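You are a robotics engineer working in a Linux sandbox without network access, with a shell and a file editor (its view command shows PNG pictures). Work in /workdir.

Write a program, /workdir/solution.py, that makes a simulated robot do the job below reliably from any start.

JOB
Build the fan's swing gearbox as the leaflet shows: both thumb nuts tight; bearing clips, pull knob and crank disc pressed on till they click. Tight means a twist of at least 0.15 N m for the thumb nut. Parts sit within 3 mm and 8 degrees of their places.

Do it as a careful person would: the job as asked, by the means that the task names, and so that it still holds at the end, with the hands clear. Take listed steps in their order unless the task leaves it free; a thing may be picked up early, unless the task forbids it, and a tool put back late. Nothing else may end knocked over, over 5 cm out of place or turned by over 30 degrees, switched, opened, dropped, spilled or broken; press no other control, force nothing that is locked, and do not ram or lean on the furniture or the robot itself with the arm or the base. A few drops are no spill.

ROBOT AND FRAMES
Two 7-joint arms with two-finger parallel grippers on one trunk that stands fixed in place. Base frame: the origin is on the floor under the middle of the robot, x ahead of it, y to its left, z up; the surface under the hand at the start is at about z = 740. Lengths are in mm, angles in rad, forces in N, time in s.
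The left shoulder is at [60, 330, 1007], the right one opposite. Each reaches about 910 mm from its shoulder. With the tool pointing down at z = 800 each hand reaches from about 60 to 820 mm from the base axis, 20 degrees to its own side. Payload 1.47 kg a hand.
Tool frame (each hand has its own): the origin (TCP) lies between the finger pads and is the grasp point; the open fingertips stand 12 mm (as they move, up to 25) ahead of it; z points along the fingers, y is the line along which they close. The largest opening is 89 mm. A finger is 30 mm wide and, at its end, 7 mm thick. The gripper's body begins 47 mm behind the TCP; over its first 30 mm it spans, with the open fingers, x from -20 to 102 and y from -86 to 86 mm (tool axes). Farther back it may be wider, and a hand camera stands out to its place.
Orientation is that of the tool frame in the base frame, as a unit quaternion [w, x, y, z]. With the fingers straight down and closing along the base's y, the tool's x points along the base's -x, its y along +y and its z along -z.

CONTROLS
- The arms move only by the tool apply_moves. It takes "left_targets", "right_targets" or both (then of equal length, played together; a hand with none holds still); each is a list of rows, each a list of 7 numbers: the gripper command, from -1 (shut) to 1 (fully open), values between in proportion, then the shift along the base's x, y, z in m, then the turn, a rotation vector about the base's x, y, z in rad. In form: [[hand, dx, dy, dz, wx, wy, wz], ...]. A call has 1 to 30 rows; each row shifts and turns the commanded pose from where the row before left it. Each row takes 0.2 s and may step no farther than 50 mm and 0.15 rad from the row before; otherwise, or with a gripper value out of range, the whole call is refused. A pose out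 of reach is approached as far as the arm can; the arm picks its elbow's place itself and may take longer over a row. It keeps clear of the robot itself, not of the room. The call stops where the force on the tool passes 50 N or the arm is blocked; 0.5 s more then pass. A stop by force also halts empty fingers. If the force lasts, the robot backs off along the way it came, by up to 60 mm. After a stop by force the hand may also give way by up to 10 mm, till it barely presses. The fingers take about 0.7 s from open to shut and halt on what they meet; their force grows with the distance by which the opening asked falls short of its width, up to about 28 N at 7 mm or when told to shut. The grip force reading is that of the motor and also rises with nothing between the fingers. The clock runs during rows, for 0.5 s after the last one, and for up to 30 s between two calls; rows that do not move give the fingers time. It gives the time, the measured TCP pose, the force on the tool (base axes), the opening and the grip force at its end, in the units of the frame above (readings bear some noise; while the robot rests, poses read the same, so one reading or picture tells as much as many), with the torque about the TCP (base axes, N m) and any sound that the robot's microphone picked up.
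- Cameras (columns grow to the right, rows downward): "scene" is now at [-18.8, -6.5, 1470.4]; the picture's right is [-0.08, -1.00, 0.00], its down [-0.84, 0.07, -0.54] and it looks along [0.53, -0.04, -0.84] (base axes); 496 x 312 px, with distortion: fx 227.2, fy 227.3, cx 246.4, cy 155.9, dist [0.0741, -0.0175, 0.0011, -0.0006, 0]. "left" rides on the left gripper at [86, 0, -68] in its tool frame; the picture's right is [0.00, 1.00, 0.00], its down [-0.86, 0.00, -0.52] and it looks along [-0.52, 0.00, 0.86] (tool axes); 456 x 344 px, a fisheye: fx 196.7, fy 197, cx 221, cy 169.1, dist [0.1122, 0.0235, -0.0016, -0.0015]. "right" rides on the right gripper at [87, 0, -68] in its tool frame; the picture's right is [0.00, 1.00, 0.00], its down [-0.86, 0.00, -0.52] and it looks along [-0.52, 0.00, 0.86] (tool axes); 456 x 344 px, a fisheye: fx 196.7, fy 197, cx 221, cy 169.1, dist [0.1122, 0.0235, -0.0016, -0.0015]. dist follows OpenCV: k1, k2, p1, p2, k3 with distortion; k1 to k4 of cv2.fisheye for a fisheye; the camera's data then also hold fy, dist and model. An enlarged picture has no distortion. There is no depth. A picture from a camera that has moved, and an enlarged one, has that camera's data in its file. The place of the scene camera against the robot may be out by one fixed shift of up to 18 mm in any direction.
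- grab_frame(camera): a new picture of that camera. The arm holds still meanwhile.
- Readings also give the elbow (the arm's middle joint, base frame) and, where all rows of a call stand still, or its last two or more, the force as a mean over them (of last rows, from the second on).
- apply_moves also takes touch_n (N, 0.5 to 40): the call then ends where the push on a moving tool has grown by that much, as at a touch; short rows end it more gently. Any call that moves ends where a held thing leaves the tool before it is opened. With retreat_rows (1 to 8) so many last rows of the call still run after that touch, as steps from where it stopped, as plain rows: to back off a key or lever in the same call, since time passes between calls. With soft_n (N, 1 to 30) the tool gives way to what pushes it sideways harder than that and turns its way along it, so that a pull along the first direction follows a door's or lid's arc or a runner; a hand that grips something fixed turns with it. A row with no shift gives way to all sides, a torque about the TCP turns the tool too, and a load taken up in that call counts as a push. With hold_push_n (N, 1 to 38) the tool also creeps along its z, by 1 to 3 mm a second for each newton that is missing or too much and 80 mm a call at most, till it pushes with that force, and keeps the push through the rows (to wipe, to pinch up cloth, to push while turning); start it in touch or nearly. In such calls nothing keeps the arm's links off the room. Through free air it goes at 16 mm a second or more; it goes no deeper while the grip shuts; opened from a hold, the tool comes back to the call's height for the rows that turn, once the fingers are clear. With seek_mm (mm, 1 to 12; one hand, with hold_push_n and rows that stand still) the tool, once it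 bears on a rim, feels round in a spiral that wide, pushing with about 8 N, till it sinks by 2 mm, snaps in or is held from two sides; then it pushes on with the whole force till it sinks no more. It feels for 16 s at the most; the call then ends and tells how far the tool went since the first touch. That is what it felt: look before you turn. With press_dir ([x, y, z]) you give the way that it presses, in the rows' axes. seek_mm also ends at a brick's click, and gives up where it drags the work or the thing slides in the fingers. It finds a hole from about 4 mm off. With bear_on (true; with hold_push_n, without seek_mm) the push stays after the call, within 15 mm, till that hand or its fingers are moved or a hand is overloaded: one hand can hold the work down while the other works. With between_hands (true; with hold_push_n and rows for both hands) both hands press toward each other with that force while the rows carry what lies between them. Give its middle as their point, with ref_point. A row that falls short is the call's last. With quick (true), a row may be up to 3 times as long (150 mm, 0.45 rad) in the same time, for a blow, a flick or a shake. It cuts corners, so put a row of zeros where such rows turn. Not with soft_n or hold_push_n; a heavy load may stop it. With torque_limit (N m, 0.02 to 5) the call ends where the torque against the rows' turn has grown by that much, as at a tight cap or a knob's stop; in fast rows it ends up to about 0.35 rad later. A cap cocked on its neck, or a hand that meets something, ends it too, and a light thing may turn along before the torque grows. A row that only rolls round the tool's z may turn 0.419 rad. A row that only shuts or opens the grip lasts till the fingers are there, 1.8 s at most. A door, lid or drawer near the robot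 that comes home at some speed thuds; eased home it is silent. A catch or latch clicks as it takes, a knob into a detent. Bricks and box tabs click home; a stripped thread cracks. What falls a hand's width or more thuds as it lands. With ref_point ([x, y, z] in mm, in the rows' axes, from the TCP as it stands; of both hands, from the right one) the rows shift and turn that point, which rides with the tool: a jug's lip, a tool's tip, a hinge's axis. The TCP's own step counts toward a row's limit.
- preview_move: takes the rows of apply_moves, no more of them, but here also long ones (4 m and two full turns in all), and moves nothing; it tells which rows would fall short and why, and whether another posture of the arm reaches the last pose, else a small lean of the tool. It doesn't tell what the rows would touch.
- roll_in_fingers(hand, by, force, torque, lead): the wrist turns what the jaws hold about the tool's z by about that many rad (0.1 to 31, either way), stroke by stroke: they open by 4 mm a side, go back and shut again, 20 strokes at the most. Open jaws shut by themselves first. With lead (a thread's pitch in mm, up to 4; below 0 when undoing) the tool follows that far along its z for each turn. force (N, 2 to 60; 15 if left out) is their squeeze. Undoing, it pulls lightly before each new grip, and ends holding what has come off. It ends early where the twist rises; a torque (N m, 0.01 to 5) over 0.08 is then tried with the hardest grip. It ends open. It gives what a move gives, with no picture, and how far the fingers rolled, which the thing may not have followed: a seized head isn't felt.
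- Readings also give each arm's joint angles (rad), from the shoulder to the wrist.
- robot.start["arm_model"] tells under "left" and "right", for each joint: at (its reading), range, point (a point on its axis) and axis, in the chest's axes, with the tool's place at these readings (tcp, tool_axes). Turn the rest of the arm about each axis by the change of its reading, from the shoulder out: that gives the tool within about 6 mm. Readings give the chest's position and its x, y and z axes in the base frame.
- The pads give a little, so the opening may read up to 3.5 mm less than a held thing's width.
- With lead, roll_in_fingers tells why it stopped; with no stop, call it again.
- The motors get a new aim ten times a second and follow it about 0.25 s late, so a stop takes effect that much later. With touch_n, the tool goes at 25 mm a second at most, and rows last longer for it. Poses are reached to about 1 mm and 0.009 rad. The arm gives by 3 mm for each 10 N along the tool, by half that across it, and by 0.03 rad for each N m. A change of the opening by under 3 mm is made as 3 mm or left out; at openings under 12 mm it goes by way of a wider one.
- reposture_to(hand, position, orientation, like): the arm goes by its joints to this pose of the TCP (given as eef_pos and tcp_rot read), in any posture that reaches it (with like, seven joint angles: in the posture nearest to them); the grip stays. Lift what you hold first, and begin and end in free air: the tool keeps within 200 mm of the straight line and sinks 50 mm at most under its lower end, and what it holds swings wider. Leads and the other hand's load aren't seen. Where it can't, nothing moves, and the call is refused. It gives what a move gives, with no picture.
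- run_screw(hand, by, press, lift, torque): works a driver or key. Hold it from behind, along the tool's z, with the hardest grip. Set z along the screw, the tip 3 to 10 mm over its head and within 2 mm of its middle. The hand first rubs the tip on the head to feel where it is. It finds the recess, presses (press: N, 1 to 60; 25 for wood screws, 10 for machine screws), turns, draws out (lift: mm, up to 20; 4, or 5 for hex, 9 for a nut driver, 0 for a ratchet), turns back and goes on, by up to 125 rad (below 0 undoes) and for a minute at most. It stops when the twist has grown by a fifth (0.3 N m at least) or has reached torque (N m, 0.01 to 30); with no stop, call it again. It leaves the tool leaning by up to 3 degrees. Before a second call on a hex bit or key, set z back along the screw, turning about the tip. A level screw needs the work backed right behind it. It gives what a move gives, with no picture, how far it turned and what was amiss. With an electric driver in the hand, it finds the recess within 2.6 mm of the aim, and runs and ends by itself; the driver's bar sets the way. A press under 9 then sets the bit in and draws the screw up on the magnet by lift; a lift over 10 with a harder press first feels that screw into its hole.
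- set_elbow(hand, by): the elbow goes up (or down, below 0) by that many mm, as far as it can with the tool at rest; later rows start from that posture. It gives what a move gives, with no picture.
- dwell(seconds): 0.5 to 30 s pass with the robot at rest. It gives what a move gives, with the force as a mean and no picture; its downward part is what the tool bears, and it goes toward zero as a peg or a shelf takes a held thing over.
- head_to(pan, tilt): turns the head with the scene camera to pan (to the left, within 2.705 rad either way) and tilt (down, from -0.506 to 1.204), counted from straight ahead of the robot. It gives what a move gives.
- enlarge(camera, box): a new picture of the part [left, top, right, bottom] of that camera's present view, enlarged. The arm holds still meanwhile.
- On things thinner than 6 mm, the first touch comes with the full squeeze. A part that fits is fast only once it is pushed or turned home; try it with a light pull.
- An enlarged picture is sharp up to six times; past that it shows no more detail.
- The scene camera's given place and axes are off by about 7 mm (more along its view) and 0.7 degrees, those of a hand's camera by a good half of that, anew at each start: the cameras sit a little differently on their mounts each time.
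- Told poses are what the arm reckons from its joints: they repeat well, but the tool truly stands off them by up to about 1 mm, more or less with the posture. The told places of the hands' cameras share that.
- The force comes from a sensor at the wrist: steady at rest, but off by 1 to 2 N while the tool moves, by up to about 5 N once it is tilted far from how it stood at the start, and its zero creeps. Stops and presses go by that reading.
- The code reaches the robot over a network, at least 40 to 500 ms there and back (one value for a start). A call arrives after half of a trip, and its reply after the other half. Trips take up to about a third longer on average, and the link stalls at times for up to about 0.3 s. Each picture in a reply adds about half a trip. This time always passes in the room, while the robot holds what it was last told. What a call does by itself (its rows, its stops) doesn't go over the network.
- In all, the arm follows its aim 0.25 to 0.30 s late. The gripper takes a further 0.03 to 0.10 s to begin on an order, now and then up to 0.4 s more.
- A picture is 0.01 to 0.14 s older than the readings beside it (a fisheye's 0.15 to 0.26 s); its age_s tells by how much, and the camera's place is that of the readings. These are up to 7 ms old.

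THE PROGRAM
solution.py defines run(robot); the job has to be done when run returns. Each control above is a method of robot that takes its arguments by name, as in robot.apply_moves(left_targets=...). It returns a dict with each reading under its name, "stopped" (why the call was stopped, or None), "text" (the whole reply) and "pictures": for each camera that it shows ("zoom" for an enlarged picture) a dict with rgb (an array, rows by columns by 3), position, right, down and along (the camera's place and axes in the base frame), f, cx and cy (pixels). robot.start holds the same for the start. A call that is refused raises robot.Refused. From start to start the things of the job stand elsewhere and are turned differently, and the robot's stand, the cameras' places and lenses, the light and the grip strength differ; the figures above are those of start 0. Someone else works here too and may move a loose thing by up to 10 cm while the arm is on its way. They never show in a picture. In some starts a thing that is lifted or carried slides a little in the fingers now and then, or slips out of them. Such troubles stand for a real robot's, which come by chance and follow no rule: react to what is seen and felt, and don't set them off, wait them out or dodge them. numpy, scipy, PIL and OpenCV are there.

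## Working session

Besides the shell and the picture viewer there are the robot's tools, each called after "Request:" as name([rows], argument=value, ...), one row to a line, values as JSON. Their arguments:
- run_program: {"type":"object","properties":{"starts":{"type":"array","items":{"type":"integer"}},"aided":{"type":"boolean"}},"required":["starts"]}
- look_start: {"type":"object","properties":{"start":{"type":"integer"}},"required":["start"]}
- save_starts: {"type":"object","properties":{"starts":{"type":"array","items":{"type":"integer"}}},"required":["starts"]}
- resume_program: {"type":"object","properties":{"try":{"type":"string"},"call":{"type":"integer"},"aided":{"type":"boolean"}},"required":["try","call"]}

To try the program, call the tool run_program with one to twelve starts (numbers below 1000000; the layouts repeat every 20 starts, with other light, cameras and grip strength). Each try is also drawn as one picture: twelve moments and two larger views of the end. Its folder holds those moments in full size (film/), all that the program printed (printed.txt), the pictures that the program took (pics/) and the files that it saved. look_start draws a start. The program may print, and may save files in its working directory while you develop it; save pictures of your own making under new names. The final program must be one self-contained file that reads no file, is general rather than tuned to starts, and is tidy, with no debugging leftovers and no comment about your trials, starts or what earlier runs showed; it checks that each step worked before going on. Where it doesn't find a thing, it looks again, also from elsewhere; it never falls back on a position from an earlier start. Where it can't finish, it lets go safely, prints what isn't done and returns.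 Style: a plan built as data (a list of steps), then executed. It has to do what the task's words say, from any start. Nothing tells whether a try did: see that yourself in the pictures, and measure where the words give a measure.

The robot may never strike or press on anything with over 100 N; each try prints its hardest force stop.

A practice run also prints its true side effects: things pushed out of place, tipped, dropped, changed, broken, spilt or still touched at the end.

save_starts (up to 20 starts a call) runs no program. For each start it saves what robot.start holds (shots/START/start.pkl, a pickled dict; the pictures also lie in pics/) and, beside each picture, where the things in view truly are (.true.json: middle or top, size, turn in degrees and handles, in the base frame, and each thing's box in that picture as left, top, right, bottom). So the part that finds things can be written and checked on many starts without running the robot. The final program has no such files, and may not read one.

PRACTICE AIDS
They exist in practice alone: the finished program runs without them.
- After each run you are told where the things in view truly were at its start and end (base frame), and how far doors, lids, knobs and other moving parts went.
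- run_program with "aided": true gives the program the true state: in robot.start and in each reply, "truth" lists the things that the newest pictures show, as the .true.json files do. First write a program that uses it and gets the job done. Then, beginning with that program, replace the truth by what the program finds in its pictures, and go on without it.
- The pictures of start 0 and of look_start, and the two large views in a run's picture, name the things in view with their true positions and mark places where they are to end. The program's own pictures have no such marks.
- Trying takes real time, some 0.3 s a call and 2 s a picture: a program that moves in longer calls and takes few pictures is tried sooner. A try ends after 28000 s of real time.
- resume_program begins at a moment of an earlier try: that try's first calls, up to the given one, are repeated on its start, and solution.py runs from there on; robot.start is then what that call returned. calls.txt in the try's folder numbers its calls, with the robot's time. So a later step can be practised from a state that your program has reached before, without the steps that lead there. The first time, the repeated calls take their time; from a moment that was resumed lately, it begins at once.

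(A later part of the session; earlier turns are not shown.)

```bash
cd /workdir && cat src/i_crew.py
```

```text
# ---------------------------------------------------------------- getting about and finding things

class Scout:
    """Moves the hands over the table, one at a time, and keeps the bench's record up to date."""

    def __init__(self, robot):
        self.robot = robot
        self.sounds = []
        self.hands = [Hand(robot, side, self.sounds) for side in ("left", "right")]
        self.hand = self.hands[0]
        self.bench = None
        self.surveys = 0
        self.last_place = None

    def get_ready(self):
        """Parks the arms, finds the board and the case, and calibrates the hands' cameras on the case."""
        for hand in self.hands:
            above = upright(hand.aim, max(hand.aim[2, 3], hand.parking[2, 3]))
            hand.move(line(hand.aim, above, 40) + line(above, hand.parking, 45, hand.sweep_to(hand.parking)))
            hand.easy_joints = hand.joints
        self.bench = overview(self.robot)
        for hand in self.hands:
            self.calibrate(hand)
        self.survey()

    def use(self, hand):
        """Makes a hand the working one, and parks the other."""
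        if hand is not self.hand:
            self.travel(self.hand.parking)
            self.hand = hand

    def balls(self):
        """The working hand with its load."""
        balls = hand_balls(round(self.hand.opening))
        if self.hand.load:
            points = self.hand.load.points[::3]
            balls = np.r_[balls, np.c_[points, np.zeros(len(points))]]
        return balls

    def cruising_height(self, tool):
        """The height of the TCP at which the hand and its load pass over everything, tilted or not."""
        balls = self.balls()
        tilts = line(upright(tool, tool[2, 3]), tool, 50) + [upright(tool, 0)]
        return self.bench.tallest() + 12 - min((balls[:, :3] @ pose[2, :3] - balls[:, 3]).min() for pose in tilts)

    def raised(self, tool, extra=0.0):
        return shift(Z * max(self.cruising_height(tool) + extra - tool[2, 3], 0)) @ tool

    def way_to(self, goal):
        """Up, across with the tool pointing down, and down to a goal; the tool tilts only on the spot."""
        hand = self.hand
        if gap_between(hand.aim, goal) < 12:
            return line(hand.aim, goal, 6)
        stride = 25 if hand.load else 45
        for extra in (0, 40, 90, 150, 230):
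            start, end = self.raised(hand.aim, extra), self.raised(goal, extra)
            first, last = upright(start, start[2, 3]), upright(end, end[2, 3])
            legs = [line(start, first, stride), line(first, last, stride, hand.sweep_to(last)), line(last, end, stride)]
            if gap_between(start, end) < 1:
                return line(hand.aim, goal, 20)
            if self.bench.clearance(self.balls(), np.array(sum(legs, []))).min() > 0:
                legs = [line(hand.aim, start, 20), *legs, line(end, goal, 20)]
                return [pose for leg in legs for pose in leg + leg[-1:] * (len(leg) > 1)]
        raise Setback("there is no free way for the hand")

    def travel(self, goal):
        if not self.hand.move(self.way_to(goal)):
            self.hand.untangle()
            if not self.hand.move(self.way_to(goal)):
                raise Setback(f"the {self.hand.side} hand does not get to its goal")

    def rise(self):
        self.travel(self.raised(self.hand.aim))

    def stations(self, place, heights, aheads, hands=None, yaws=SPINS):
        """A hand, and tool poses from which its camera, at one of the heights, has a place the given ways ahead."""
        hands = hands or ([self.hand] if self.hand.load else self.hands)
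        found = []
        for rank, (height, ways) in enumerate(itertools.product(heights, aheads)):
            for hand, spin in itertools.product(hands, yaws):
                eye = hand.mount[:3, 3]
                poses = [with_point_at(spin @ attitude(0), eye + [-way, 0, height], place) for way in ways]
                cost = max(posture(hand.side, pose)[0] for pose in poses)
                balls = self.balls() if hand is self.hand else hand_balls(round(hand.opening))
                if cost < 4 and self.bench.clearance(balls, np.array(poses), limit=15).min() > 10:
                    cost += 0.3 * rank + 0.3 * abs(hand.sweep_to(poses[0])) + (hand is not self.hand)
                    found.append((cost, hand, poses))
            if found and min(cost for cost, _, _ in found) < 1.2 + 0.3 * rank:
                break
        if not found:
            raise Setback("a place is out of the cameras' reach")
        return min(found, key=lambda choice: choice[0])[1:]

    def views_of(self, place, size, heights, aheads, screens=()):
        hand, poses = self.stations(place, heights, aheads)
        self.use(hand)
        views = []
        for pose in poses:
            self.travel(pose)
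            views.append(self.look(place, size, screens))
        return views

    def look(self, place, size, screens=()):
        hand = self.hand
        return hand.look(place, size, [*screens] + ([hand.load.moved(hand.pose)] if hand.load else []))

    def wide_view(self, place, size):
        return self.views_of(np.r_[place[:2], BOARD_Z], size, (330, 280), ([100], [60], [170], [240]))[0]

    def calibrate(self, hand):
        """Works out how a hand's camera really sits, from views of the case all round."""
        bench = self.bench
        self.use(hand)
        for height in (135, 165, 150):
            views, cases = [], []
            for yaw, tilt in ((90, 0), (90, -25), (45, 0), (150, 0), (-150, 0), (-90, 0)):
                pose = shift(bench.gearbox.pose[:3, 3] + Z * height) @ attitude(MIRROR[hand.side][1, 1] * yaw * DEG, tilt * DEG)
                if posture(hand.side, pose)[0] > 3 or bench.clearance(self.balls(), pose, limit=25)[0] < 20:
                    continue
                self.travel(pose)
                view = hand.look(carry(bench.gearbox.pose, Z * 15), 200 if views else 240)
                hand.camera.balance(view)
                case = loose_fit(bench.gearbox, view, np.array([0] if views else [0, 3, -3, 177, 180, 183]) * DEG, 25 if views else 40, 1.0)
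                if evidence(case, [view])[0] > 0.55:
                    if not views:
                        self.follow_case(case.pose)
                    views.append(view)
                    cases.append(case)
            if len(views) >= 4:
                correction, case, misfit = hand_eye(views, cases)
                if misfit < 0.45:
                    hand.camera.correction = correction
                    self.follow_case(case)
                    return
        raise CannotFinish(f"the {hand.side} camera does not show the gear case clearly")

    def follow_case(self, pose):
        """Takes a better sight of the case as one of the board and the leaflet, too."""
        bench = self.bench
        slide = shift((pose[:3, 3] - bench.gearbox.pose[:3, 3]) * [1, 1, 0])
        bench.board, bench.leaflet = bench.board.moved(slide), bench.leaflet.moved(slide)
        bench.gearbox.pose = shift([*pose[:2, 3], BOARD_Z]) @ turn(Z * heading(pose[:3, 0]))

    def survey(self):
        """Looks over the whole board, each time from other places, and makes a new list of the loose parts."""
        bench = self.bench
        aside = np.array([np.cos(2.4 * self.surveys), np.sin(2.4 * self.surveys), 0]) * 45 * (self.surveys > 0)
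        size = 300 if self.surveys else 240
        self.surveys += 1
        views = []
        for row, y in enumerate(np.linspace(-360, 360, 5)):
            for x in (-150, 0, 150)[::(-1) ** row]:
                try:
                    views.append(self.wide_view(carry(bench.board.pose, [x, y, 0]) + aside, size))
                except Setback as setback:
                    print(f"Survey: {setback}.")
        board = refine(refine(bench.board, views, [5, 5, 0, 0, 0, 0.02], 14), views, [2, 2, 0, 0, 0, 0.01], 3)
        bench.leaflet = bench.leaflet.moved(board.pose @ inverse(bench.board.pose))
        bench.board = board
        bench.loose = []
        self.identify(views)

    def missing(self):
        """The kinds of which a part is neither fitted, nor held, nor known to lie somewhere."""
        known = [thing.kind for thing in [*self.bench.fitted.values(), *self.bench.loose, self.hand.load] if thing]
        return [kind for kind in KINDS if known.count(kind) < kind.number]

    def identify(self, views):
        """Takes a close look at whatever in the views may be a missing part."""
        for kind in self.missing():
            for place in sightings(self.bench, kind, views)[:7]:
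                if kind in self.missing() and all(thing.distance(place[None], 3)[0] > 2 for thing in self.bench.loose):
                    try:
                        self.inspect(place, kind)
                    except Setback as setback:
                        print(f"Looking for the {kind.name}: {setback}.")

    def inspect(self, place, expected, radius=14):
        """Looks closely at a place, and records the missing part that lies there, if any."""
        bench, big = self.bench, expected is COVER
        views = self.views_of(place, 250 if big else 62 + 2 * radius, (240, 200) if big else (170,),
                              ([20, 90], [5, 55], [70, 140]), bench.near(place, 45))
        highest = bench.tallest() if bench.gearbox.distance(place[None], 9)[0] < 8 else BOARD_Z + 6
        found = []
        for kind in sorted(self.missing(), key=lambda kind: kind is not expected):
            middle = views[0].project(place + grid((14, 14, 0), 1.0))[None]
            if kind is expected or (kind is COVER) == big and sample(views[0].map(likeness, kind.colour), middle).mean() > 0.05:
                score, thing = locate(kind, views, place, 80 if big else radius, highest, bench.has_room)
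                if thing and borne_out(thing, views):
                    found.append((score, thing))
                    if kind is expected and borne_out(thing, views, 1.3):
                        break
        if found:
            bench.loose.append(max(found, key=lambda pair: pair[0])[1])

    def review(self, place):
        """Brings the record of all that lies round a place up to date."""
        bench = self.bench
        view = self.wide_view(place, 300)
        if view.shows(bench.gearbox.middle, 60):
            self.find_gearbox(view)
        for thing in [thing for thing in bench.loose if view.shows(thing.points).all()]:
            if not borne_out(track(thing, [view], 2), [view], 0.7):
                bench.loose.remove(thing)
        self.identify([view])

    def find_gearbox(self, view):
        gearbox = self.bench.gearbox
        for aside in (None, 0 * X, 90 * Y, -90 * Y, 80 * X, -80 * X):
            if aside is None:
                seen = track(gearbox, [view], 8)
            else:
                view = self.wide_view(gearbox.middle + aside, 380)
                seen = level_fit(gearbox.moved(shift(aside)), view, np.arange(0, 360, 5) * DEG, 120, 2.0)
            if borne_out(seen, [view]):
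                gearbox.pose = seen.pose
                return
        raise CannotFinish("the gearbox is nowhere in sight")

    def find(self, kind):
        """A loose part of a kind. If none is known it is looked for, first where the hand last was."""
        looks = [lambda: self.inspect(self.last_place, kind, 22), lambda: self.review(self.last_place)] + [self.survey] * 2
        for look in looks[2 * (self.last_place is None):] + [None]:
            known = [thing for thing in self.bench.loose if thing.kind is kind]
            if known:
                return min(known, key=lambda thing: norm(thing.middle - self.hand.pose[:3, 3]))
            if look:
                look()
        raise CannotFinish(f"the {kind.name} is nowhere in sight")

    def spot(self, thing, place, tool):
        """Finds a thing again, looking down on a place of it with the hand turned about as in a tool pose."""
        hand = self.hand
        self.last_place = place
        level = self.raised(upright(tool, place[2] + 50))
        choices = []
        for yaw, (x, y) in itertools.product((0, 0.7, -0.7, 1.5, -1.5), ((70, 0), (30, 0), (20, 100), (20, -100))):
            pose = with_point_at(turn(Z * yaw) @ level, [x, y, level[2, 3] - place[2]], place)
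            hidden = hand.load and hand.load.hides(carry(inverse(pose), [place]), hand.mount[:3, 3])[0]
            if not hidden and self.bench.clearance(self.balls(), pose)[0] > 3:
                choices.append((max(posture(hand.side, pose)[0], 1.5) + 0.3 * len(choices), pose))
        cost, pose = min(choices + [(12, None)], key=lambda choice: choice[0])
        if pose is None:
            raise Setback(f"there is no good view of the {thing.kind.name}")
        self.travel(pose)
        self.bench.gearbox.pose[2, 3] = BOARD_Z
        self.glance(thing, 7, (2, 2, 0, 0, 0, 0.1))

    def glance(self, thing, radius=3, spread=(0.5, 0.5, 0, 0, 0, 0.02)):
        """Finds a thing again from where the hand is."""
        bench = self.bench
        view = self.look(thing.middle, 1.9 * thing.kind.shape.reach + 30, bench.near(thing.middle, 45, thing))
        if Outline(view, thing).lengths.sum() < 2.5 * thing.kind.shape.reach and radius < 5:
            return
        seen = track(thing, [view], radius, spread + np.r_[Z, 0 * Z] * 0.05 * (thing is bench.gearbox))
        if not borne_out(seen, [view], 0.75):
            bench.forget(thing)
            raise Setback(f"the {thing.kind.name} is not where it was")
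        thing.pose = seen.pose
```

```bash
cd /workdir && cat src/j_fit.py src/y_plan.py src/z_run.py dev/harness.py
```

```text
# ---------------------------------------------------------------- fitting the parts

@dataclass(eq=False)
class Seat:
    """Where a part belongs in the case's frame.

    Counted up from there, the part meets its counterpart at mouth and stays at proud until it is pressed or
    screwed home; the fingers may have to let go of it drop above that. It goes in from play off, along the
    case and across it (0: from anywhere), and counts as seated within the tolerance.
    """
    kind: Kind
    place: tuple
    mouth: float
    proud: float = 0.0
    drop: float = 0.0
    yaw: float = 0.0
    play: tuple = (1.2, 1.2)
    tolerance: float = 2.5

    def pose(self, height):
        return shift(np.array(self.place) + Z * height) @ turn(Z * self.yaw)


class Fitter(Scout):
    """Carries out the steps of the job."""

    def __init__(self, robot):
        super().__init__(robot)
        self.failed_picks = []

    def fit(self, seat):
        """Puts a part in its seat, by way of a free spot on the board if it has to be turned over first."""
        bench = self.bench
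        for _ in range(6):
            if self.hand.load:
                self.insert(seat)
                self.measure(seat)
            if seat in bench.fitted:
                return
            thing = self.find(seat.kind)
            if self.sits(thing, seat):
                bench.forget(thing)
                bench.record(seat, thing)
                return
            grasp = choose_grasp(bench, self.hands, thing, self.seat_goals(seat), self.failed_picks)
            detour = Grasp()
            if grasp.cost > 7:
                detour = choose_grasp(bench, self.hands, thing, resting_goals(bench, seat.kind, thing.middle),
                                      self.failed_picks, grasp.cost - 4 * bool(grasp.hand))
            if detour.hand:
                self.pick(thing, detour)
                self.set_down()
            elif grasp.hand:
                self.pick(thing, grasp)
            else:
                bench.forget(thing)
                self.last_place = thing.middle
                raise Setback(f"there is no way to grip the {seat.kind.name}")
        raise Setback(f"the {seat.kind.name} does not come to lie so that it can be fitted")

    def seat_goals(self, seat):
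        poses = seat.kind.equivalents(self.bench.gearbox.pose @ seat.pose(seat.proud + seat.drop))
        return poses, np.zeros(len(poses))

    def sits(self, thing, seat):
        """Whether a part is in a seat, pressed or screwed home or not."""
        home = Thing(seat.kind, self.bench.gearbox.pose @ seat.pose(0))
        miss = thing.middle - home.middle
        return (norm(miss[:2]) < seat.tolerance and -2 < miss[2] < seat.proud + 2
                and seat.kind.misfit(thing.pose, home.pose) < 7 * DEG)

    def pick(self, thing, grasp):
        hand = grasp.hand
        self.use(hand)
        hand.open_to(grasp.opening)
        thing.pose = grasp.part
        tool = thing.pose @ grasp.hold
        self.failed_picks.append(tool)
        self.spot(thing, thing.middle, tool)
        way_out = unit(Z - tool[:3, 1] * tool[2, 1])
        tips = carry(tool, finger_shape(grasp.opening).points)[:, 2].min()
        over = shift(way_out * (thing.points[:, 2].max() + 4 - tips))
        self.lower_to(over @ thing.pose @ grasp.hold)
        self.glance(thing)
        tool = thing.pose @ grasp.hold
        if hand.feel_to(tool):
            if gap_between(hand.pose, tool) > 2:
                raise Setback(f"the fingers met something on their way to the {thing.kind.name}")
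            hand.follow([shift(Z * 1.2) @ hand.aim])
        hand.open_to(max(grasp.width - 7, 0))
        if not -3.5 < hand.opening - grasp.width < 1.5:
            hand.open_to(grasp.opening)
            raise Setback(f"the fingers did not shut on the {thing.kind.name}")
        hand.load = Thing(thing.kind, inverse(grasp.hold))
        hand.load = hand.load.moved(shift((carry(inverse(hand.pose), thing.middle) - hand.load.middle) * [1, 0, 1]))
        self.bench.forget(thing)
        hand.follow(line(hand.aim, shift(way_out * 15) @ hand.aim, 4))
        self.rise()
        self.check_load()
        self.failed_picks.pop()

    def lower_to(self, tool):
        """Goes over a pose and comes down to it by feel."""
        self.travel(self.raised(tool))
        if gap_between(self.hand.aim, tool) > 0.1 and self.hand.feel_to(tool, stride=5):
            raise Setback("something is in the way of the hand")

    def check_load(self):
        """Measures how the part lies in the fingers, where it may have slid."""
        hand = self.hand
        held = hand.load.moved(hand.pose)
        view = hand.look(held.middle, 2 * held.kind.shape.reach + 25, self.bench.near(held.middle, 45))
        seen = in_fingers(held, view, hand.pose @ shift(Z * (tip_reach(hand.opening) - 5)))
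        hand.load = seen.moved(inverse(hand.pose))

    def release(self):
        hand = self.hand
        self.last_place = hand.load.moved(hand.pose).middle
        hand.load = None
        hand.open_to(hand.opening + RELEASE_GAP)
        hand.follow(line(hand.aim, shift(Z * 10) @ hand.aim, 5))
        self.rise()

    def set_down(self):
        """Puts the held part on a free spot of the board, upright if it can, and looks how it has come to lie."""
        hand, kind = self.hand, self.hand.load.kind
        goal = choose_goal(self.bench, hand, resting_goals(self.bench, kind, hand.pose[:3, 3]))
        self.last_place = goal[:3, 3]
        self.lower_to(shift(Z * 14) @ goal @ inverse(hand.load.pose))
        self.check_load()
        hand.feel_to(shift(-Z * 3) @ goal @ inverse(hand.load.pose), touch=2, stride=2)
        if hand.load.moved(hand.pose).lowest > BOARD_Z + 5.5:
            raise Setback(f"something lies where the {kind.name} was to be put down")
        self.release()
        self.inspect(self.last_place, kind)

    def insert(self, seat):
        """Brings the held part over its seat and lowers it by feel, trying round about if it meets the rim."""
        hand, gearbox = self.hand, self.bench.gearbox
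        goal = choose_goal(self.bench, hand, self.seat_goals(seat))
        home = shift(-Z * (seat.proud + seat.drop)) @ inverse(gearbox.pose) @ goal

        def tool(height):
            return gearbox.pose @ shift(Z * height) @ home @ inverse(hand.load.pose)

        def height():
            return hand.pose[2, 3] - tool(0)[2, 3]
        self.spot(gearbox, carry(gearbox.pose, seat.place), tool(0))
        self.travel(self.raised(tool(seat.mouth + 5)))
        self.check_load()
        self.lower_to(tool(seat.mouth + 5))
        self.glance(gearbox)
        self.check_load()
        lowest = seat.proud + seat.drop
        nudges = np.unique(grid((6, 6, 0), 1) * [*seat.play, 0], axis=0) @ gearbox.pose[:3, :3].T
        for nudge in map(shift, sorted(nudges, key=lambda way: norm(way) + 0.5 * abs(way @ hand.pose[:3, 1]))[:15]):
            hand.follow([shift(Z * (seat.mouth + 3.5 - height())) @ hand.aim] + [nudge @ tool(seat.mouth + 2.5)] * 2)
            hand.feel_to(nudge @ tool(lowest - 2.5), stride=2.5)
            if height() < max(seat.mouth - 6, (seat.mouth + lowest) / 2):
                break
        else:
            raise Setback(f"the {seat.kind.name} does not go into its seat")
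        for _ in range(4):
            if height() > lowest + 1.5:
                eased = shift(hand.force * [0.15, 0.15, 0]) @ hand.aim
                hand.follow([shift(Z) @ eased] * 2)
                hand.feel_to(shift(Z * (lowest - 1.5 - height())) @ eased, touch=5, stride=2.5)
        self.release()

    def measure(self, seat):
        """Looks whether a part is in its seat, records it so, and gives its height over its final place."""
        bench = self.bench
        bench.record(seat, None)
        place = Thing(seat.kind, bench.gearbox.pose @ seat.pose(0)).middle
        self.last_place = place
        views = self.views_of(place, 190 if seat.kind is COVER else 110, (150, 180), ([50, 120],))
        bench.gearbox.pose = track(bench.gearbox, views, 6, (1, 1, 0.1, 0, 0, 0.03)).pose
        for view in views:
            view.screens.append(bench.gearbox)
        starts = [Thing(seat.kind, bench.gearbox.pose @ seat.pose(height)) for height in np.arange(0, seat.proud + 1, 2)]
        seen = max((refine(start, views, [0.5, 0.5, 1, 0.03, 0.03, 0.05], 2) for start in starts), key=lambda fit: evidence(fit, views)[0])
        self.debug_measure = (seen, views)
        edges, colour, _ = evidence(seen, views)
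        if not self.sits(seen, seat) or edges < 0.3 or (colour < 0.3 and seat.kind.colour not in ("grey", "white", "black")):
            raise Setback(f"the {seat.kind.name} is not in its seat")
        bench.record(seat, seen)
        return bench.fitted[seat].pose[2, 3] - seat.place[2]

    def reach_over(self, seat, tips, opening, balls):
        """Brings the fingertips, pointing down, to a height over a seat."""
        bench = self.bench
        hold = shift(Z * (tips + tip_reach(opening))) @ attitude(0)
        targets = bench.gearbox.pose @ seat.pose(0) @ SPINS, np.zeros(len(SPINS))
        rated = [(*rate_holds(bench, hand.side, targets, hold[None], np.array([1.0 * (hand is not self.hand)]), balls, COST_LIMIT, 0), hand)
                 for hand in self.hands]
        cost, poses, hand = min(rated, key=lambda choice: choice[0][0])
        if cost[0] > COST_LIMIT:
            raise Setback(f"no hand gets at the {seat.kind.name}")
        local = inverse(bench.gearbox.pose) @ poses[0] @ hold
        self.use(hand)
        hand.open_to(opening)
        self.spot(bench.gearbox, carry(bench.gearbox.pose, seat.place), bench.gearbox.pose @ local)
        self.travel(self.raised(bench.gearbox.pose @ local))
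        self.glance(bench.gearbox)
        self.lower_to(bench.gearbox.pose @ local)

    def clicked(self):
        return any("snap" in sound for sound in self.sounds)

    def press(self, seat, face, opening=0.0):
        """Presses a part home with the fingertips on its face, harder and harder till it clicks."""
        self.fit(seat)
        if not self.clicked():
            self.reach_over(seat, face + seat.proud + 4, opening, hand_balls(opening))
            hand = self.hand
            at_rest = hand.force
            if hand.feel_to(shift(-Z * 8) @ hand.aim, stride=2):
                touching = hand.aim
                for wanted in (10, 17, 24, 30, 36, 40, 42, 42):
                    hand.follow([shift((hand.force - at_rest - Z * wanted) * [0.15, 0.15, 0.3]) @ hand.aim] * 3)
                    if self.clicked() or hand.pose[2, 3] < touching[2, 3] - 5:
                        break
                hand.follow(line(hand.aim, touching, 6) + [shift(Z * 4) @ touching])
            self.rise()
        self.measure(seat)
        if not self.clicked():
            raise Setback(f"the {seat.kind.name} did not click")
        self.sounds.clear()

    def tighten(self, seat):
        """Screws a nut down till the twist rises."""
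        self.fit(seat)
        height = self.bench.fitted[seat].pose[2, 3] - seat.place[2]
        self.reach_over(seat, max(height, 0) + 3, 31, hand_balls(31))
        hand = self.hand
        for by in (31, 12):
            reply = hand.note(self.robot.roll_in_fingers(hand=hand.side, by=by, force=20, torque=0.19, lead=1))
            hand.aim, hand.grip = hand.pose, hand.opening
            tight = "rose to the torque" in (reply["stopped"] or "")
            if reply["stopped"]:
                break
        self.rise()
        if self.measure(seat) > 1.3 or not tight:
            raise Setback(f"the {seat.kind.name} is not tight yet")

    def recover(self):
        """After a setback: gets the hand free, looks at what has changed, and puts down a badly held part."""
        hand, gearbox = self.hand, self.bench.gearbox
        before = gearbox.pose
        if hand.slipped:
            self.last_place, hand.slipped = carry(hand.pose, hand.slipped.middle), None
        self.rise()
        if self.last_place is not None:
            self.review(self.last_place)
        if hand.load and gap_between(before, gearbox.pose) < 3:
            self.set_down()


# ---------------------------------------------------------------- the job

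WORM_SEAT = Seat(WORM, (WORM_X, 0, 13.6), mouth=8.2, drop=5.5)
CLIP_SEATS = [Seat(CLIP, (WORM_X, y, 14.25), mouth=4.5, proud=1, yaw=90 * DEG, play=(0.35, 0), tolerance=1.4)
              for y in (BEARING_Y, -BEARING_Y)]
AXLE_SEATS = [Seat(kind, (x, 0, 2), mouth=7.7)
              for kind, x in ((BRASS_AXLE, IDLER_X), (STEEL_AXLE, CLUTCH_X), (STEEL_AXLE, CRANK_X))]
WHEEL_SEAT = Seat(WHEEL, (CLUTCH_X, 0, 9.67), mouth=46.3, drop=4)
DOUBLE_GEAR_SEAT = Seat(DOUBLE_GEAR, (IDLER_X, 0, 9.67), mouth=26.3)
SPACER_SEAT = Seat(SPACER, (CRANK_X, 0, 9.67), mouth=46.3)
RED_GEAR_SEAT = Seat(RED_GEAR, (CRANK_X, 0, 26.5), mouth=29.5)
SLEEVE_SEAT = Seat(SLEEVE, (CLUTCH_X, 0, 26.67), mouth=29.3)
COVER_SEAT = Seat(COVER, (0, 0, 14), mouth=19.3)
NUT_SEATS = [Seat(NUT, (x, 0, 40.7), mouth=12.3, proud=6.5) for x in (-STUD_X, STUD_X)]
KNOB_SEAT = Seat(KNOB, (CLUTCH_X, 0, 41), mouth=15, proud=1)
CRANK_SEAT = Seat(CRANK, (CRANK_X, 0, 41), mouth=15, proud=1)


@dataclass
class Step:
    words: str
    action: callable
    arguments: tuple


PLAN = [
    Step("lay the worm in its bearings", Fitter.fit, (WORM_SEAT,)),
    Step("put on the first bearing clip", Fitter.fit, (CLIP_SEATS[0],)),
    Step("press the first bearing clip home", Fitter.press, (CLIP_SEATS[0], 11.8)),
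    Step("put on the second bearing clip", Fitter.fit, (CLIP_SEATS[1],)),
    Step("press the second bearing clip home", Fitter.press, (CLIP_SEATS[1], 11.8)),
    Step("put in the brass axle", Fitter.fit, (AXLE_SEATS[0],)),
    Step("put in the first steel axle", Fitter.fit, (AXLE_SEATS[1],)),
    Step("put in the second steel axle", Fitter.fit, (AXLE_SEATS[2],)),
    Step("put on the worm wheel", Fitter.fit, (WHEEL_SEAT,)),
    Step("put on the double gear", Fitter.fit, (DOUBLE_GEAR_SEAT,)),
    Step("put on the spacer", Fitter.fit, (SPACER_SEAT,)),
    Step("put on the red gear", Fitter.fit, (RED_GEAR_SEAT,)),
    Step("put on the clutch sleeve", Fitter.fit, (SLEEVE_SEAT,)),
    Step("put on the cover", Fitter.fit, (COVER_SEAT,)),
    Step("put on the first thumb nut", Fitter.fit, (NUT_SEATS[0],)),
    Step("tighten the first thumb nut", Fitter.tighten, (NUT_SEATS[0],)),
    Step("put on the second thumb nut", Fitter.fit, (NUT_SEATS[1],)),
    Step("tighten the second thumb nut", Fitter.tighten, (NUT_SEATS[1],)),
    Step("put on the pull knob", Fitter.fit, (KNOB_SEAT,)),
    Step("press the pull knob home", Fitter.press, (KNOB_SEAT, 28.9)),
    Step("put on the crank disc", Fitter.fit, (CRANK_SEAT,)),
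    Step("press the crank disc home", Fitter.press, (CRANK_SEAT, 9.8, 13)),
]


def carry_out(fitter, step, attempts=5):
    for attempt in range(attempts):
        try:
            if attempt:
                fitter.recover()
            step.action(fitter, *step.arguments)
            return
        except Setback as setback:
            print(f"Trying to {step.words}: {setback}.")
    raise CannotFinish(f"{attempts} attempts to {step.words} failed")


def run(robot):
    fitter = Fitter(robot)
    to_do = list(PLAN)
    try:
        fitter.get_ready()
        while to_do:
            carry_out(fitter, to_do[0])
            to_do.pop(0)
    except (CannotFinish, Setback, robot.Refused) as trouble:
        print(f"Stopped: {trouble}. Not done: {'; '.join(step.words for step in to_do)}.")
    fitter.travel(fitter.hand.parking)


# ================================================================ development logging
import pickle,time,traceback,builtins,sys
OUT=open('out.txt','w'); LOG=[]; TRUTH={}; T0=time.time(); CLOCK=[0,0]
np.set_printoptions(precision=2,suppress=True,linewidth=200)
def say(*a): builtins.print('%4.0f c%d v%d'%(CLOCK[0],CLOCK[1],len(LOG)-1),*[round(float(x),2) if isinstance(x,(float,np.floating)) else x for x in a],file=OUT,flush=True)
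def print(*a): say('PRINT',*a)
class Spy:
    def __init__(s,r): s._r=r; s.start=r.start; s.Refused=r.Refused; s.last=None
    def __getattr__(s,n):
        def f(**k):
            if n in ('set_elbow','reposture_to'):
                h=[h for h in CREW.hands if h.side==k['hand']][0]; say(n,h.side,'aim',pd(h.aim),'is',pd(h.pose),h.joints,'q7 %.2f'%posture(h.side,h.aim)[1])
            r=getattr(s._r,n)(**k); s.last=r; CLOCK[0]=r.get('time_s',CLOCK[0]); CLOCK[1]+=1
            for row in r['text'].splitlines():
                if row.startswith('heard'): say('HEARD',row)
            if r.get('stopped') and 'changed by as much' not in r['stopped']: say('STOPPED',n,r['stopped'][:150])
            if n=='roll_in_fingers': say('ROLL',k,[x for x in r['text'].splitlines() if not x.startswith(('left','right','chest','head ','time'))][:4],r[k['hand']+'_ft_torque'])
            return r
        return f
_look=Camera.look
def look(self,pose,point,size,screens=()):
    v=_look(self,pose,point,size,screens); r=self.robot.last; p=dict(r['pictures']['zoom']); p['rgb']=cv2.imencode('.jpg',p['rgb'][...,::-1],[1,96,cv2.IMWRITE_JPEG_SAMPLING_FACTOR,cv2.IMWRITE_JPEG_SAMPLING_FACTOR_444])[1]
    f=sys._getframe(1); tag=[]
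    while f and len(tag)<2:
        if f.f_code.co_name not in ('look','views_of','w','wide_view'): tag.append(f.f_code.co_name)
        f=f.f_back
    v.index=len(LOG); v.truth=r.get('truth') or []; h=[h for h in CREW.hands if h.side==self.name]
    LOG.append(dict(tag=tag[0],pic=p,hand=self.name,correction=self.correction,gains=self.gains,screens=[(t.kind.name,t.pose) for t in screens],truth=v.truth,P=np.array(point),size=size,fits=[],
        pose=h[0].pose if h else None,opening=h[0].opening if h else 0,load=(h[0].load.kind.name,h[0].load.pose) if h and h[0].load else None,fitted=[(t.kind.name,t.pose) for t in CREW.bench.fitted.values()] if CREW.bench else []))
    return v
Camera.look=look
def err(t,views):
    n='gear case' if t.kind.name=='gearbox' else t.kind.name; m=carry(t.pose,CASE.shape.middle) if n=='gear case' else t.middle
    T=[u for v in views for u in v.truth if n in u['name']]
    return np.round(min((m-u['centre'] for u in T),key=norm),1) if T else '?'
def desc(t,views):
    for v in views: LOG[v.index]['fits'].append((t.kind.name,t.pose))
    return '%s at %s lean %.0f yaw %.1f err %s ev %s'%(t.kind.name,np.round(t.middle,1),t.kind.lean(t.pose)/DEG,heading(t.pose[:3,1])/DEG-90,err(t,views),np.array(evidence(t,views)))
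def hook(owner,name,after):
    f=owner[name] if isinstance(owner,dict) else getattr(owner,name)
    def w(*a,**k):
        t=time.time(); r=f(*a,**k); after(r,time.time()-t,*a); return r
    if isinstance(owner,dict): owner[name]=w
    else: setattr(owner,name,w)
G=globals()
hook(G,'locate',lambda r,t,*a: r[1] and say('  locate',desc(r[1],a[1]),'merit %.1f'%r[0],'OK' if borne_out(r[1],a[1]) else 'no','%.1fs'%t))
hook(G,'track',lambda r,t,*a: say('  track',LOG[-1]['tag'],desc(r,a[1]),'moved',r.middle-a[0].middle))
hook(G,'level_fit',lambda r,t,*a: say('  level_fit',desc(r,[a[1]]),'%.1fs'%t))
hook(G,'loose_fit',lambda r,t,*a: say('  loose_fit',desc(r,[a[1]]),'%.1fs'%t))
hook(G,'hand_eye',lambda r,t,*a: say('hand_eye',r[0][:3,3],rotvec(r[0])*1e3,r[1][:3,3],r[2]))
hook(Scout,'survey',lambda r,t,s: say('SURVEY missing',[k.name for k in s.missing()],'board',s.bench.board.pose[:3,3],heading(s.bench.board.pose[:3,0])/DEG,'leaflet',s.bench.leaflet.pose[:3,3],heading(s.bench.leaflet.pose[:3,0])/DEG,'%.0fs'%t))
_init=Scout.__init__
def init(s,*a): 
    global CREW; CREW=s; _init(s,*a)
Scout.__init__=init
def pd(p): return '%s yaw %.0f tilt %.0f'%(np.round(p[:3,3],1),yaw_of(p)/DEG,tilt_of(p)/DEG)
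def gd(g):
    if not g.hand: return 'none'
    return '%.2f %s w%.0f o%.0f pitch %.0f tip %s tool %s'%(g.cost,g.hand.side,g.width,g.opening,tilt_of(g.hold)/DEG,carry(g.hold,Z*tip_reach(g.width)).round(1),pd(g.part@g.hold))
def incase(h):
    if not CREW.bench: return ''
    p=inverse(CREW.bench.gearbox.pose)@h.pose@(h.load.pose if h.load else shift(Z*tip_reach(h.opening)))
    return ('part %s low %.1f'%(np.round(Thing(h.load.kind,p).middle,1),Thing(h.load.kind,p).lowest)) if h.load else 'tips %s'%np.round(p[:3,3],1)
def rel(a,b,frame): return '%s pitch %.1f'%(np.round((b.middle-a.middle)@frame[:3,:3],1),rotvec(b.pose@inverse(a.pose))@frame[:3,1]/DEG)
hook(G,'choose_grasp',lambda r,t,*a: say(' grasp',a[2].kind.name,gd(r),'%.1fs'%t))
hook(G,'choose_goal',lambda r,t,*a: say(' goal',pd(r@inverse(a[1].load.pose)),'lean %.0f'%(a[1].load.kind.lean(r)/DEG),'%.1fs'%t))
hook(Hand,'feel_to',lambda r,t,h,goal,*a: say('  feel','TOUCH' if r else 'free',incase(h),'miss',np.round(h.pose[:3,3]-goal[:3,3],1),'F',h.force))
hook(Hand,'open_to',lambda r,t,h,o: abs(h.opening-o)>1 and say('  opening',h.opening,'asked',o))
def _cl(seen,t,held,view,pads):
    LOG[view.index]['fits'].append((seen.kind.name,seen.pose))
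    say('  load',rel(held,seen,pads),np.array(evidence(seen,[view])),'err',err(seen,[view]))
hook(G,'in_fingers',_cl)
_sits=Fitter.sits
def sits(s,thing,seat):
    r=_sits(s,thing,seat)
    if getattr(s,'debug_measure',[0])[0] is thing:
        v=s.debug_measure[1]; home=Thing(seat.kind,s.bench.gearbox.pose@seat.pose(0)); desc(thing,v)
        say(' MEASURE',seat.kind.name,r,'miss',np.round((thing.middle-home.middle)@s.bench.gearbox.pose[:3,:3],1),'ang %.1f'%(seat.kind.misfit(thing.pose,home.pose)/DEG),'ev',np.array(evidence(thing,v)),'err',err(thing,v))
    return r
Fitter.sits=sits
_co=carry_out
def carry_out(f,step): say('STEP',step.words,'real %.0f cpu %.0f'%(time.time()-T0,time.process_time())); _co(f,step)
_follow=Hand.follow
def follow(h,path,**k):
    r=_follow(h,path,**k)
    if not k and norm(h.force)>7: say('  force',h.force,incase(h))
    return r
Hand.follow=follow
#EXTRA
_run=run
def run(robot):
    try: _run(Spy(robot))
    except Exception: say('CRASH',traceback.format_exc()); builtins.print('CRASH')
    finally:
        say('END real %.0f cpu %.0f'%(time.time()-T0,time.process_time())); pickle.dump(LOG,open('log.pkl','wb'))
```

```bash
cd /workdir; ls dev pics runs | head -150
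```

```text
dev:
_all.py
b_kin_old.py
blue.pkl
brief.sh
build.sh
cal.pkl
case_par.pkl
case_par3.pkl
collect.py
cols.pkl
data.py
e1.py
e2.py
e3.py
e4.py
e5.py
e6.py
ed.py
fit0.py
gt.pkl
harness.py
lib.py
m_case.py
m_case2.py
m_case3.py
m_fing.py
m_left.py
m_parts.py
m_parts2.py
meas.py
mk.sh
mont.py
prints.sh
rng.sh
show.py
stats.py
t.py
t_boot.py
t_cal.py
t_col.py
t_load.py
t_loc.py
t_plan.py
t_sight.py
t_worm.py
x0.py
x1.py

pics:
all.png
f34.png
f37.png
f40.png
f43.png
f46.png
f49.png
f55.png
f58.png
f61.png
f64.png
f67.png
f70.png
leaf0.png
leaf1.png
m.png
m1.png
m2.png
m3.png

runs:
002_start0
003_start0
004_start0
005_start0
006_start0
007_start0
008_start0
009_start0
010_start0
011_start0
012_start0
013_start0
014_start0
015_start0
016_start0
017_start0
018_start19
018_start7
019_start19
020_start101
021_start100
021_start102
021_start103
021_start104
021_start105
021_start107
021_start108
021_start109
022_start111
022_start117
023_start103
023_start106
023_start110
023_start111
024_start100
024_start103
024_start106
024_start110
024_start111
024_start114
025_start100
025_start101
025_start104
025_start108
025_start112
025_start113
025_start117
025_start119
```

```bash
cd /workdir && cat dev/lib.py dev/build.sh dev/prints.sh dev/rng.sh dev/show.py dev/t_loc.py; dev/prints.sh 025 | cut -c1-170 | head -120
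```

```text
import glob,sys,time,pickle
exec(compile(''.join(open(f).read() for f in sorted(glob.glob('/workdir/src/*.py'))),'/workdir/dev/_all.py','exec'))
open('/workdir/dev/_all.py','w').write(''.join(open(f).read() for f in sorted(glob.glob('/workdir/src/*.py'))))
from data import *
from mont import mont
np.set_printoptions(precision=2,suppress=True,linewidth=200)
cv2.setNumThreads(1)
BY={k.name:k for k in KINDS}
def draw(view,things,crop=None,size=300,colour=(255,0,255)):
    """crop: (centre3d, mm)"""
    if crop is not None:
        c=view.project(np.array(crop[0],float)); h=crop[1]/2*view.scale(np.array(crop[0],float))
    else: c=view.size/2; h=view.size.max()/2
    s=size/(2*h); M=np.array([[s,0,-(c[0]-h)*s],[0,s,-(c[1]-h)*s]])
    im=cv2.warpAffine(np.clip(view.rgb,0,255).astype(np.uint8),M,(size,size),flags=cv2.INTER_CUBIC)
    for t in things:
        if t is None: continue
        for p in Outline(view,t).pixels:
            q=np.round(M@np.r_[p,1]).astype(int)
            if 0<=q[0]<size and 0<=q[1]<size: im[q[1],q[0]]=colour; im[q[1],max(q[0]-1,0)]=colour
    return im
def truth_of(L):
    T=[]
    for e in [L[0]['start']]+L:
        for t in e['truth'] or []:
            if not any(u['name']==t['name'] and norm(np.subtract(u['centre'],t['centre']))<20 for u in T): T.append(t)
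    return T
try:
    CAL=pickle.load(open('/workdir/dev/cal.pkl','rb')); BLUE=pickle.load(open('/workdir/dev/blue.pkl','rb'))
except Exception: pass
def VW(k,e,screens=()): return View(e['pic'],CAL[k,e['hand']],BOARD_BLUE/BLUE[k,e['hand']],screens)
def case_of(L):
    red=[t for t in truth_of(L) if 'red gear' in t['name']][0]; return np.array([red['centre'][0]+135,red['centre'][1]+145,748])
# ---- new-format logs
ALL={**BY,**{k.name:k for k in (CASE,BOARD,FIXTURES,LEAFLET)}}
def nlog(name):
    p=glob.glob('/workdir/runs/%s*/log.pkl'%name); assert len(p)>=1,p
    return pickle.load(open(sorted(p,key=len)[0],'rb'))
def gearbox_of(e,pose):
    b=Bench(None,None,Thing(CASE,pose))
    for i,(n,p) in enumerate(e['fitted']): b.record(i,Thing(ALL[n],pose@p))
    return b.gearbox
def thing_of(e,n,p):
    if n=='fingers': return Thing(Kind('fingers','black',finger_shape(round(e['opening'],1))),p)
    if n=='gearbox': return gearbox_of(e,p)
    return Thing(ALL[n],p)
def NV(e):
    p=dict(e['pic']); p['rgb']=cv2.imdecode(p['rgb'],1)[...,::-1]
    v=View(p,e['correction'],e['gains'],[thing_of(e,*s) for s in e['screens']]); v.truth=e['truth']; return v
def ntruth(L):
    T=[]
    for e in L:
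        for t in e['truth'] or []:
            if not any(u['name']==t['name'] and norm(np.subtract(u['centre'],t['centre']))<20 for u in T): T.append(t)
    return T
#!/bin/bash
# build.sh [clean]
cd /workdir; cat src/*.py > solution.py
[ "$1" = clean ] || cat dev/harness.py >> solution.py
python3 -m py_compile solution.py
#!/bin/bash
for d in /workdir/runs/$1*; do echo "== ${d##*/}"; grep "PRINT\|CRASH\|reposture\|^END\| END" $d/out.txt | sed 's/  */ /g; s/PRINT //; s/Trying to //; s/Not done.*//' | cut -c1-${W:-140}; done
#!/bin/bash
# rng.sh run t0 t1 [grep -v pattern]
awk -v a=$2 -v b=$3 '$1>=a && $1<=b' /workdir/runs/${1/s/_start}/out.txt | grep -v "${4:-ZZZZ}" | sed 's/  */ /g; s/\[ /[/g; s/ c[0-9]* / /' | cut -c1-${W:-150}
"""show.py 'run:indices;run:indices' cols size [crop_mm] [nofit|both] -> pics/m.png"""
import sys; sys.path.insert(0,'/workdir/dev')
from lib import *
cols=int(sys.argv[2]); size=int(sys.argv[3]); crop=float(sys.argv[4]) if len(sys.argv)>4 else 0; mode=sys.argv[5] if len(sys.argv)>5 else ''
ims=[];lab=[]
for spec in sys.argv[1].split(';'):
    run,idx=spec.split(':',1); L=nlog(run.replace('s','_start') if 'start' not in run else run)
    idx=eval(idx); idx=[idx] if isinstance(idx,int) else idx
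    for i in idx:
        if i>=len(L): continue
        e=L[i]; v=NV(e); fits=[thing_of(e,*f) for f in e['fits']]
        for f in {'':[fits[-3:]],'nofit':[[]],'both':[[],fits[-3:]]}[mode]:
            ims.append(draw(v,f,(e['P'],crop) if crop else None,size)); lab.append(f"{run[-3:]} {i} {e['tag']}")
mont(ims,'/workdir/pics/m.png',cols,lab)
"""regression of locate on logged inspect pairs: t_loc.py part/of runs-glob [kind substring]"""
import sys; sys.path.insert(0,'/workdir/dev')
from lib import *
import os
k,n=map(int,sys.argv[1].split('/'))
runs=sorted(os.path.basename(p) for p in glob.glob('/workdir/runs/'+sys.argv[2]))[k::n]
for run in runs:
    L=nlog(run); i=0
    while i<len(L)-1:
        e=L[i]
        if not(e['tag']=='inspect'==L[i+1]['tag'] and np.allclose(e['P'],L[i+1]['P'])): i+=1; continue
        views=[NV(L[i]),NV(L[i+1])]; i+=2; big=e['size']>200
        T=[(norm((t['centre']-e['P'])[:2]),t) for v in views for t in v.truth if t['name'] in BY and big==('cover' in t['name'])]
        if not T: continue
        d,t=min(T,key=lambda x:x[0])
        if d>(80 if big else 32) or (len(sys.argv)>3 and sys.argv[3] not in t['name']): continue
        kind=BY[t['name']]; t0=time.time()
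        m,f=locate(kind,views,e['P'],80 if big else max(20,d+3),max(754,t['foot_top_z'][0]+3),lambda x:True)
        if f is None: print(run,i-1,kind.name,'NONE'); continue
        er=f.middle-t['centre']; lean=kind.lean(f.pose)/DEG
        bad=norm(er)>1.8 or (abs(lean-t['tilt'])>5 and abs(180-lean-t['tilt'])>5*kind.same_inverted and kind is not WORM)
        print(run[2:3]+run[-4:],i-1,kind.name,'d %.0f'%d,er.round(1),'lean %.0f/%d'%(lean,t['tilt']),np.array(evidence(f,views)),'%.1f %.0fs'%(m,time.time()-t0),'BAD' if bad else '',flush=True)
== 025_start100
 507 c265 v77 put on the first bearing clip: the bearing clip does not go into its seat.
 959 c585 v154 put on the spacer: there is no way to grip the gear spacer.
1051 c629 v171 put on the spacer: there is no way to grip the gear spacer.
1512 c895 v267 put on the cover: the gearbox is not where it was.
1834 c975 v294 put on the cover: the gearbox is not where it was.
2080 c1044 v317 put on the cover: the gearbox is not where it was.
2602 c1187 v371 put on the cover: the gearbox is not where it was.
3060 c1307 v410 put on the cover: the gearbox is not where it was.
3060 c1307 v410 Stopped: 5 attempts to put on the cover failed. 
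3069 c1309 v410 END real 4674 cpu 1260
== 025_start101
 476 c225 v71 reposture_to left aim [ 380. 560. 1020.] yaw 124 tilt 21 is [ 380. 560.8 1019. ] yaw 123 tilt 22 [-2.05 1.55 2.16 2.07 -0.94 1
 495 c235 v71 put on the first bearing clip: the left hand does not get to its goal.
 706 c376 v100 put on the second bearing clip: the bearing clip does not go into its seat.
1020 c597 v144 put in the second steel axle: the long steel axle does not go into its seat.
1079 c628 v149 reposture_to left aim [ 380. 560. 1020.] yaw -135 tilt 49 is [ 379.2 559.6 1020.1] yaw -135 tilt 49 [ 0.9 -1.79 -0.87 2.82 -1
1411 c833 v208 put on the cover: the gearbox is not where it was.
1522 c858 v219 put on the cover: the gearbox is not where it was.
1789 c909 v239 put on the cover: the gearbox is not where it was.
2110 c1010 v278 put on the cover: the gearbox is not where it was.
2512 c1107 v317 put on the cover: the gearbox is not where it was.
2512 c1107 v317 Stopped: 5 attempts to put on the cover failed. 
2523 c1111 v317 END real 3732 cpu 941
== 025_start104
 929 c477 v151 put in the brass axle: the short brass axle is not in its seat.
1124 c605 v185 put on the worm wheel: the white worm wheel is not where it was.
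1530 c847 v245 put on the cover: the gearbox is not where it was.
1631 c860 v251 Stopped: the gearbox is nowhere in sight. 
1661 c864 v251 END real 2020 cpu 355
== 025_start108
 787 c438 v118 put in the brass axle: the short brass axle does not go into its seat.
 794 c443 v119 put in the brass axle: the short brass axle cannot be put there as it is held.
 797 c446 v120 put in the brass axle: the short brass axle cannot be put there as it is held.
 800 c449 v121 put in the brass axle: the short brass axle cannot be put there as it is held.
 802 c452 v122 put in the brass axle: the short brass axle cannot be put there as it is held.
 802 c452 v122 Stopped: 5 attempts to put in the brass axle failed. 
 815 c456 v122 END real 1028 cpu 134
== 025_start112
1161 c595 v191 Stopped: the short brass axle is nowhere in sight. 
1165 c596 v191 END real 1307 cpu 230
== 025_start113
1349 c577 v195 Stopped: the short brass axle is nowhere in sight. 
1354 c578 v195 END real 1543 cpu 290
== 025_start117
 594 c316 v90 reposture_to right aim [ 380. -560. 1020.] yaw 161 tilt 53 is [391.6 149.1 847. ] yaw 161 tilt 53 [-1.62 -0.6 2.83 1.8 -0.93 1
 611 c326 v90 put on the second bearing clip: the right hand does not get to its goal.
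 643 c345 v94 reposture_to right aim [ 380. -560. 1020.] yaw 162 tilt 54 is [ 380.6 -560.7 1020.4] yaw 162 tilt 54 [ 0.25 -1.34 -1.08 2.82 -
 660 c355 v94 put on the second bearing clip: the right hand does not get to its goal.
 686 c370 v96 reposture_to right aim [ 380. -560. 1020.] yaw 162 tilt 54 is [ 379.6 -560.5 1019.9] yaw 161 tilt 54 [ 0.25 -1.34 -1.07 2.83 -
 704 c380 v96 put on the second bearing clip: the right hand does not get to its goal.
 937 c532 v123 put in the brass axle: the short brass axle does not go into its seat.
 942 c535 v124 put in the brass axle: the short brass axle cannot be put there as it is held.
 945 c538 v125 put in the brass axle: the short brass axle cannot be put there as it is held.
 948 c541 v126 put in the brass axle: the short brass axle cannot be put there as it is held.
 950 c544 v127 put in the brass axle: the short brass axle cannot be put there as it is held.
 950 c544 v127 Stopped: 5 attempts to put in the brass axle failed. 
 961 c548 v127 END real 1146 cpu 162
== 025_start119
 203 c87 v29 Looking for the gear cover: a place is out of the cameras' reach.
 238 c101 v35 Looking for the white worm wheel: a place is out of the cameras' reach.
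 254 c106 v37 Looking for the white worm wheel: a place is out of the cameras' reach.
 254 c106 v37 Looking for the white worm wheel: a place is out of the cameras' reach.
 292 c120 v41 Looking for the pull knob: a place is out of the cameras' reach.
 327 c130 v45 Looking for the pull knob: a place is out of the cameras' reach.
 327 c130 v45 Looking for the pull knob: a place is out of the cameras' reach.
 371 c150 v53 Looking for the bearing clip: a place is out of the cameras' reach.
 436 c179 v63 Looking for the steel worm: a place is out of the cameras' reach.
 450 c184 v65 Looking for the steel worm: a place is out of the cameras' reach.
 482 c202 v73 Looking for the gear spacer: a place is out of the cameras' reach.
 599 c263 v89 put on the first bearing clip: the bearing clip slipped from the fingers.
 604 c266 v90 Looking for the gear cover: a place is out of the cameras' reach.
 766 c349 v105 put on the first bearing clip: the bearing clip does not go into its seat.
 773 c354 v106 Looking for the gear cover: a place is out of the cameras' reach.
 784 c360 v108 Looking for the short brass axle: a place is out of the cameras' reach.
 784 c360 v108 Looking for the short brass axle: a place is out of the cameras' reach.
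 784 c360 v108 Looking for the short brass axle: a place is out of the cameras' reach.
1066 c518 v146 Looking for the gear cover: a place is out of the cameras' reach.
1099 c534 v150 Looking for the short brass axle: a place is out of the cameras' reach.
1167 c569 v165 Looking for the gear cover: a place is out of the cameras' reach.
1167 c569 v165 Looking for the gear cover: a place is out of the cameras' reach.
1224 c589 v173 Looking for the white worm wheel: a place is out of the cameras' reach.
1224 c589 v173 Looking for the white worm wheel: a place is out of the cameras' reach.
1242 c596 v175 Looking for the white worm wheel: a place is out of the cameras' reach.
1242 c596 v175 Looking for the white worm wheel: a place is out of the cameras' reach.
1423 c676 v202 Stopped: row 2 steps farther than a row can; nothing moved. 
1436 c680 v202 END real 1536 cpu 238
```

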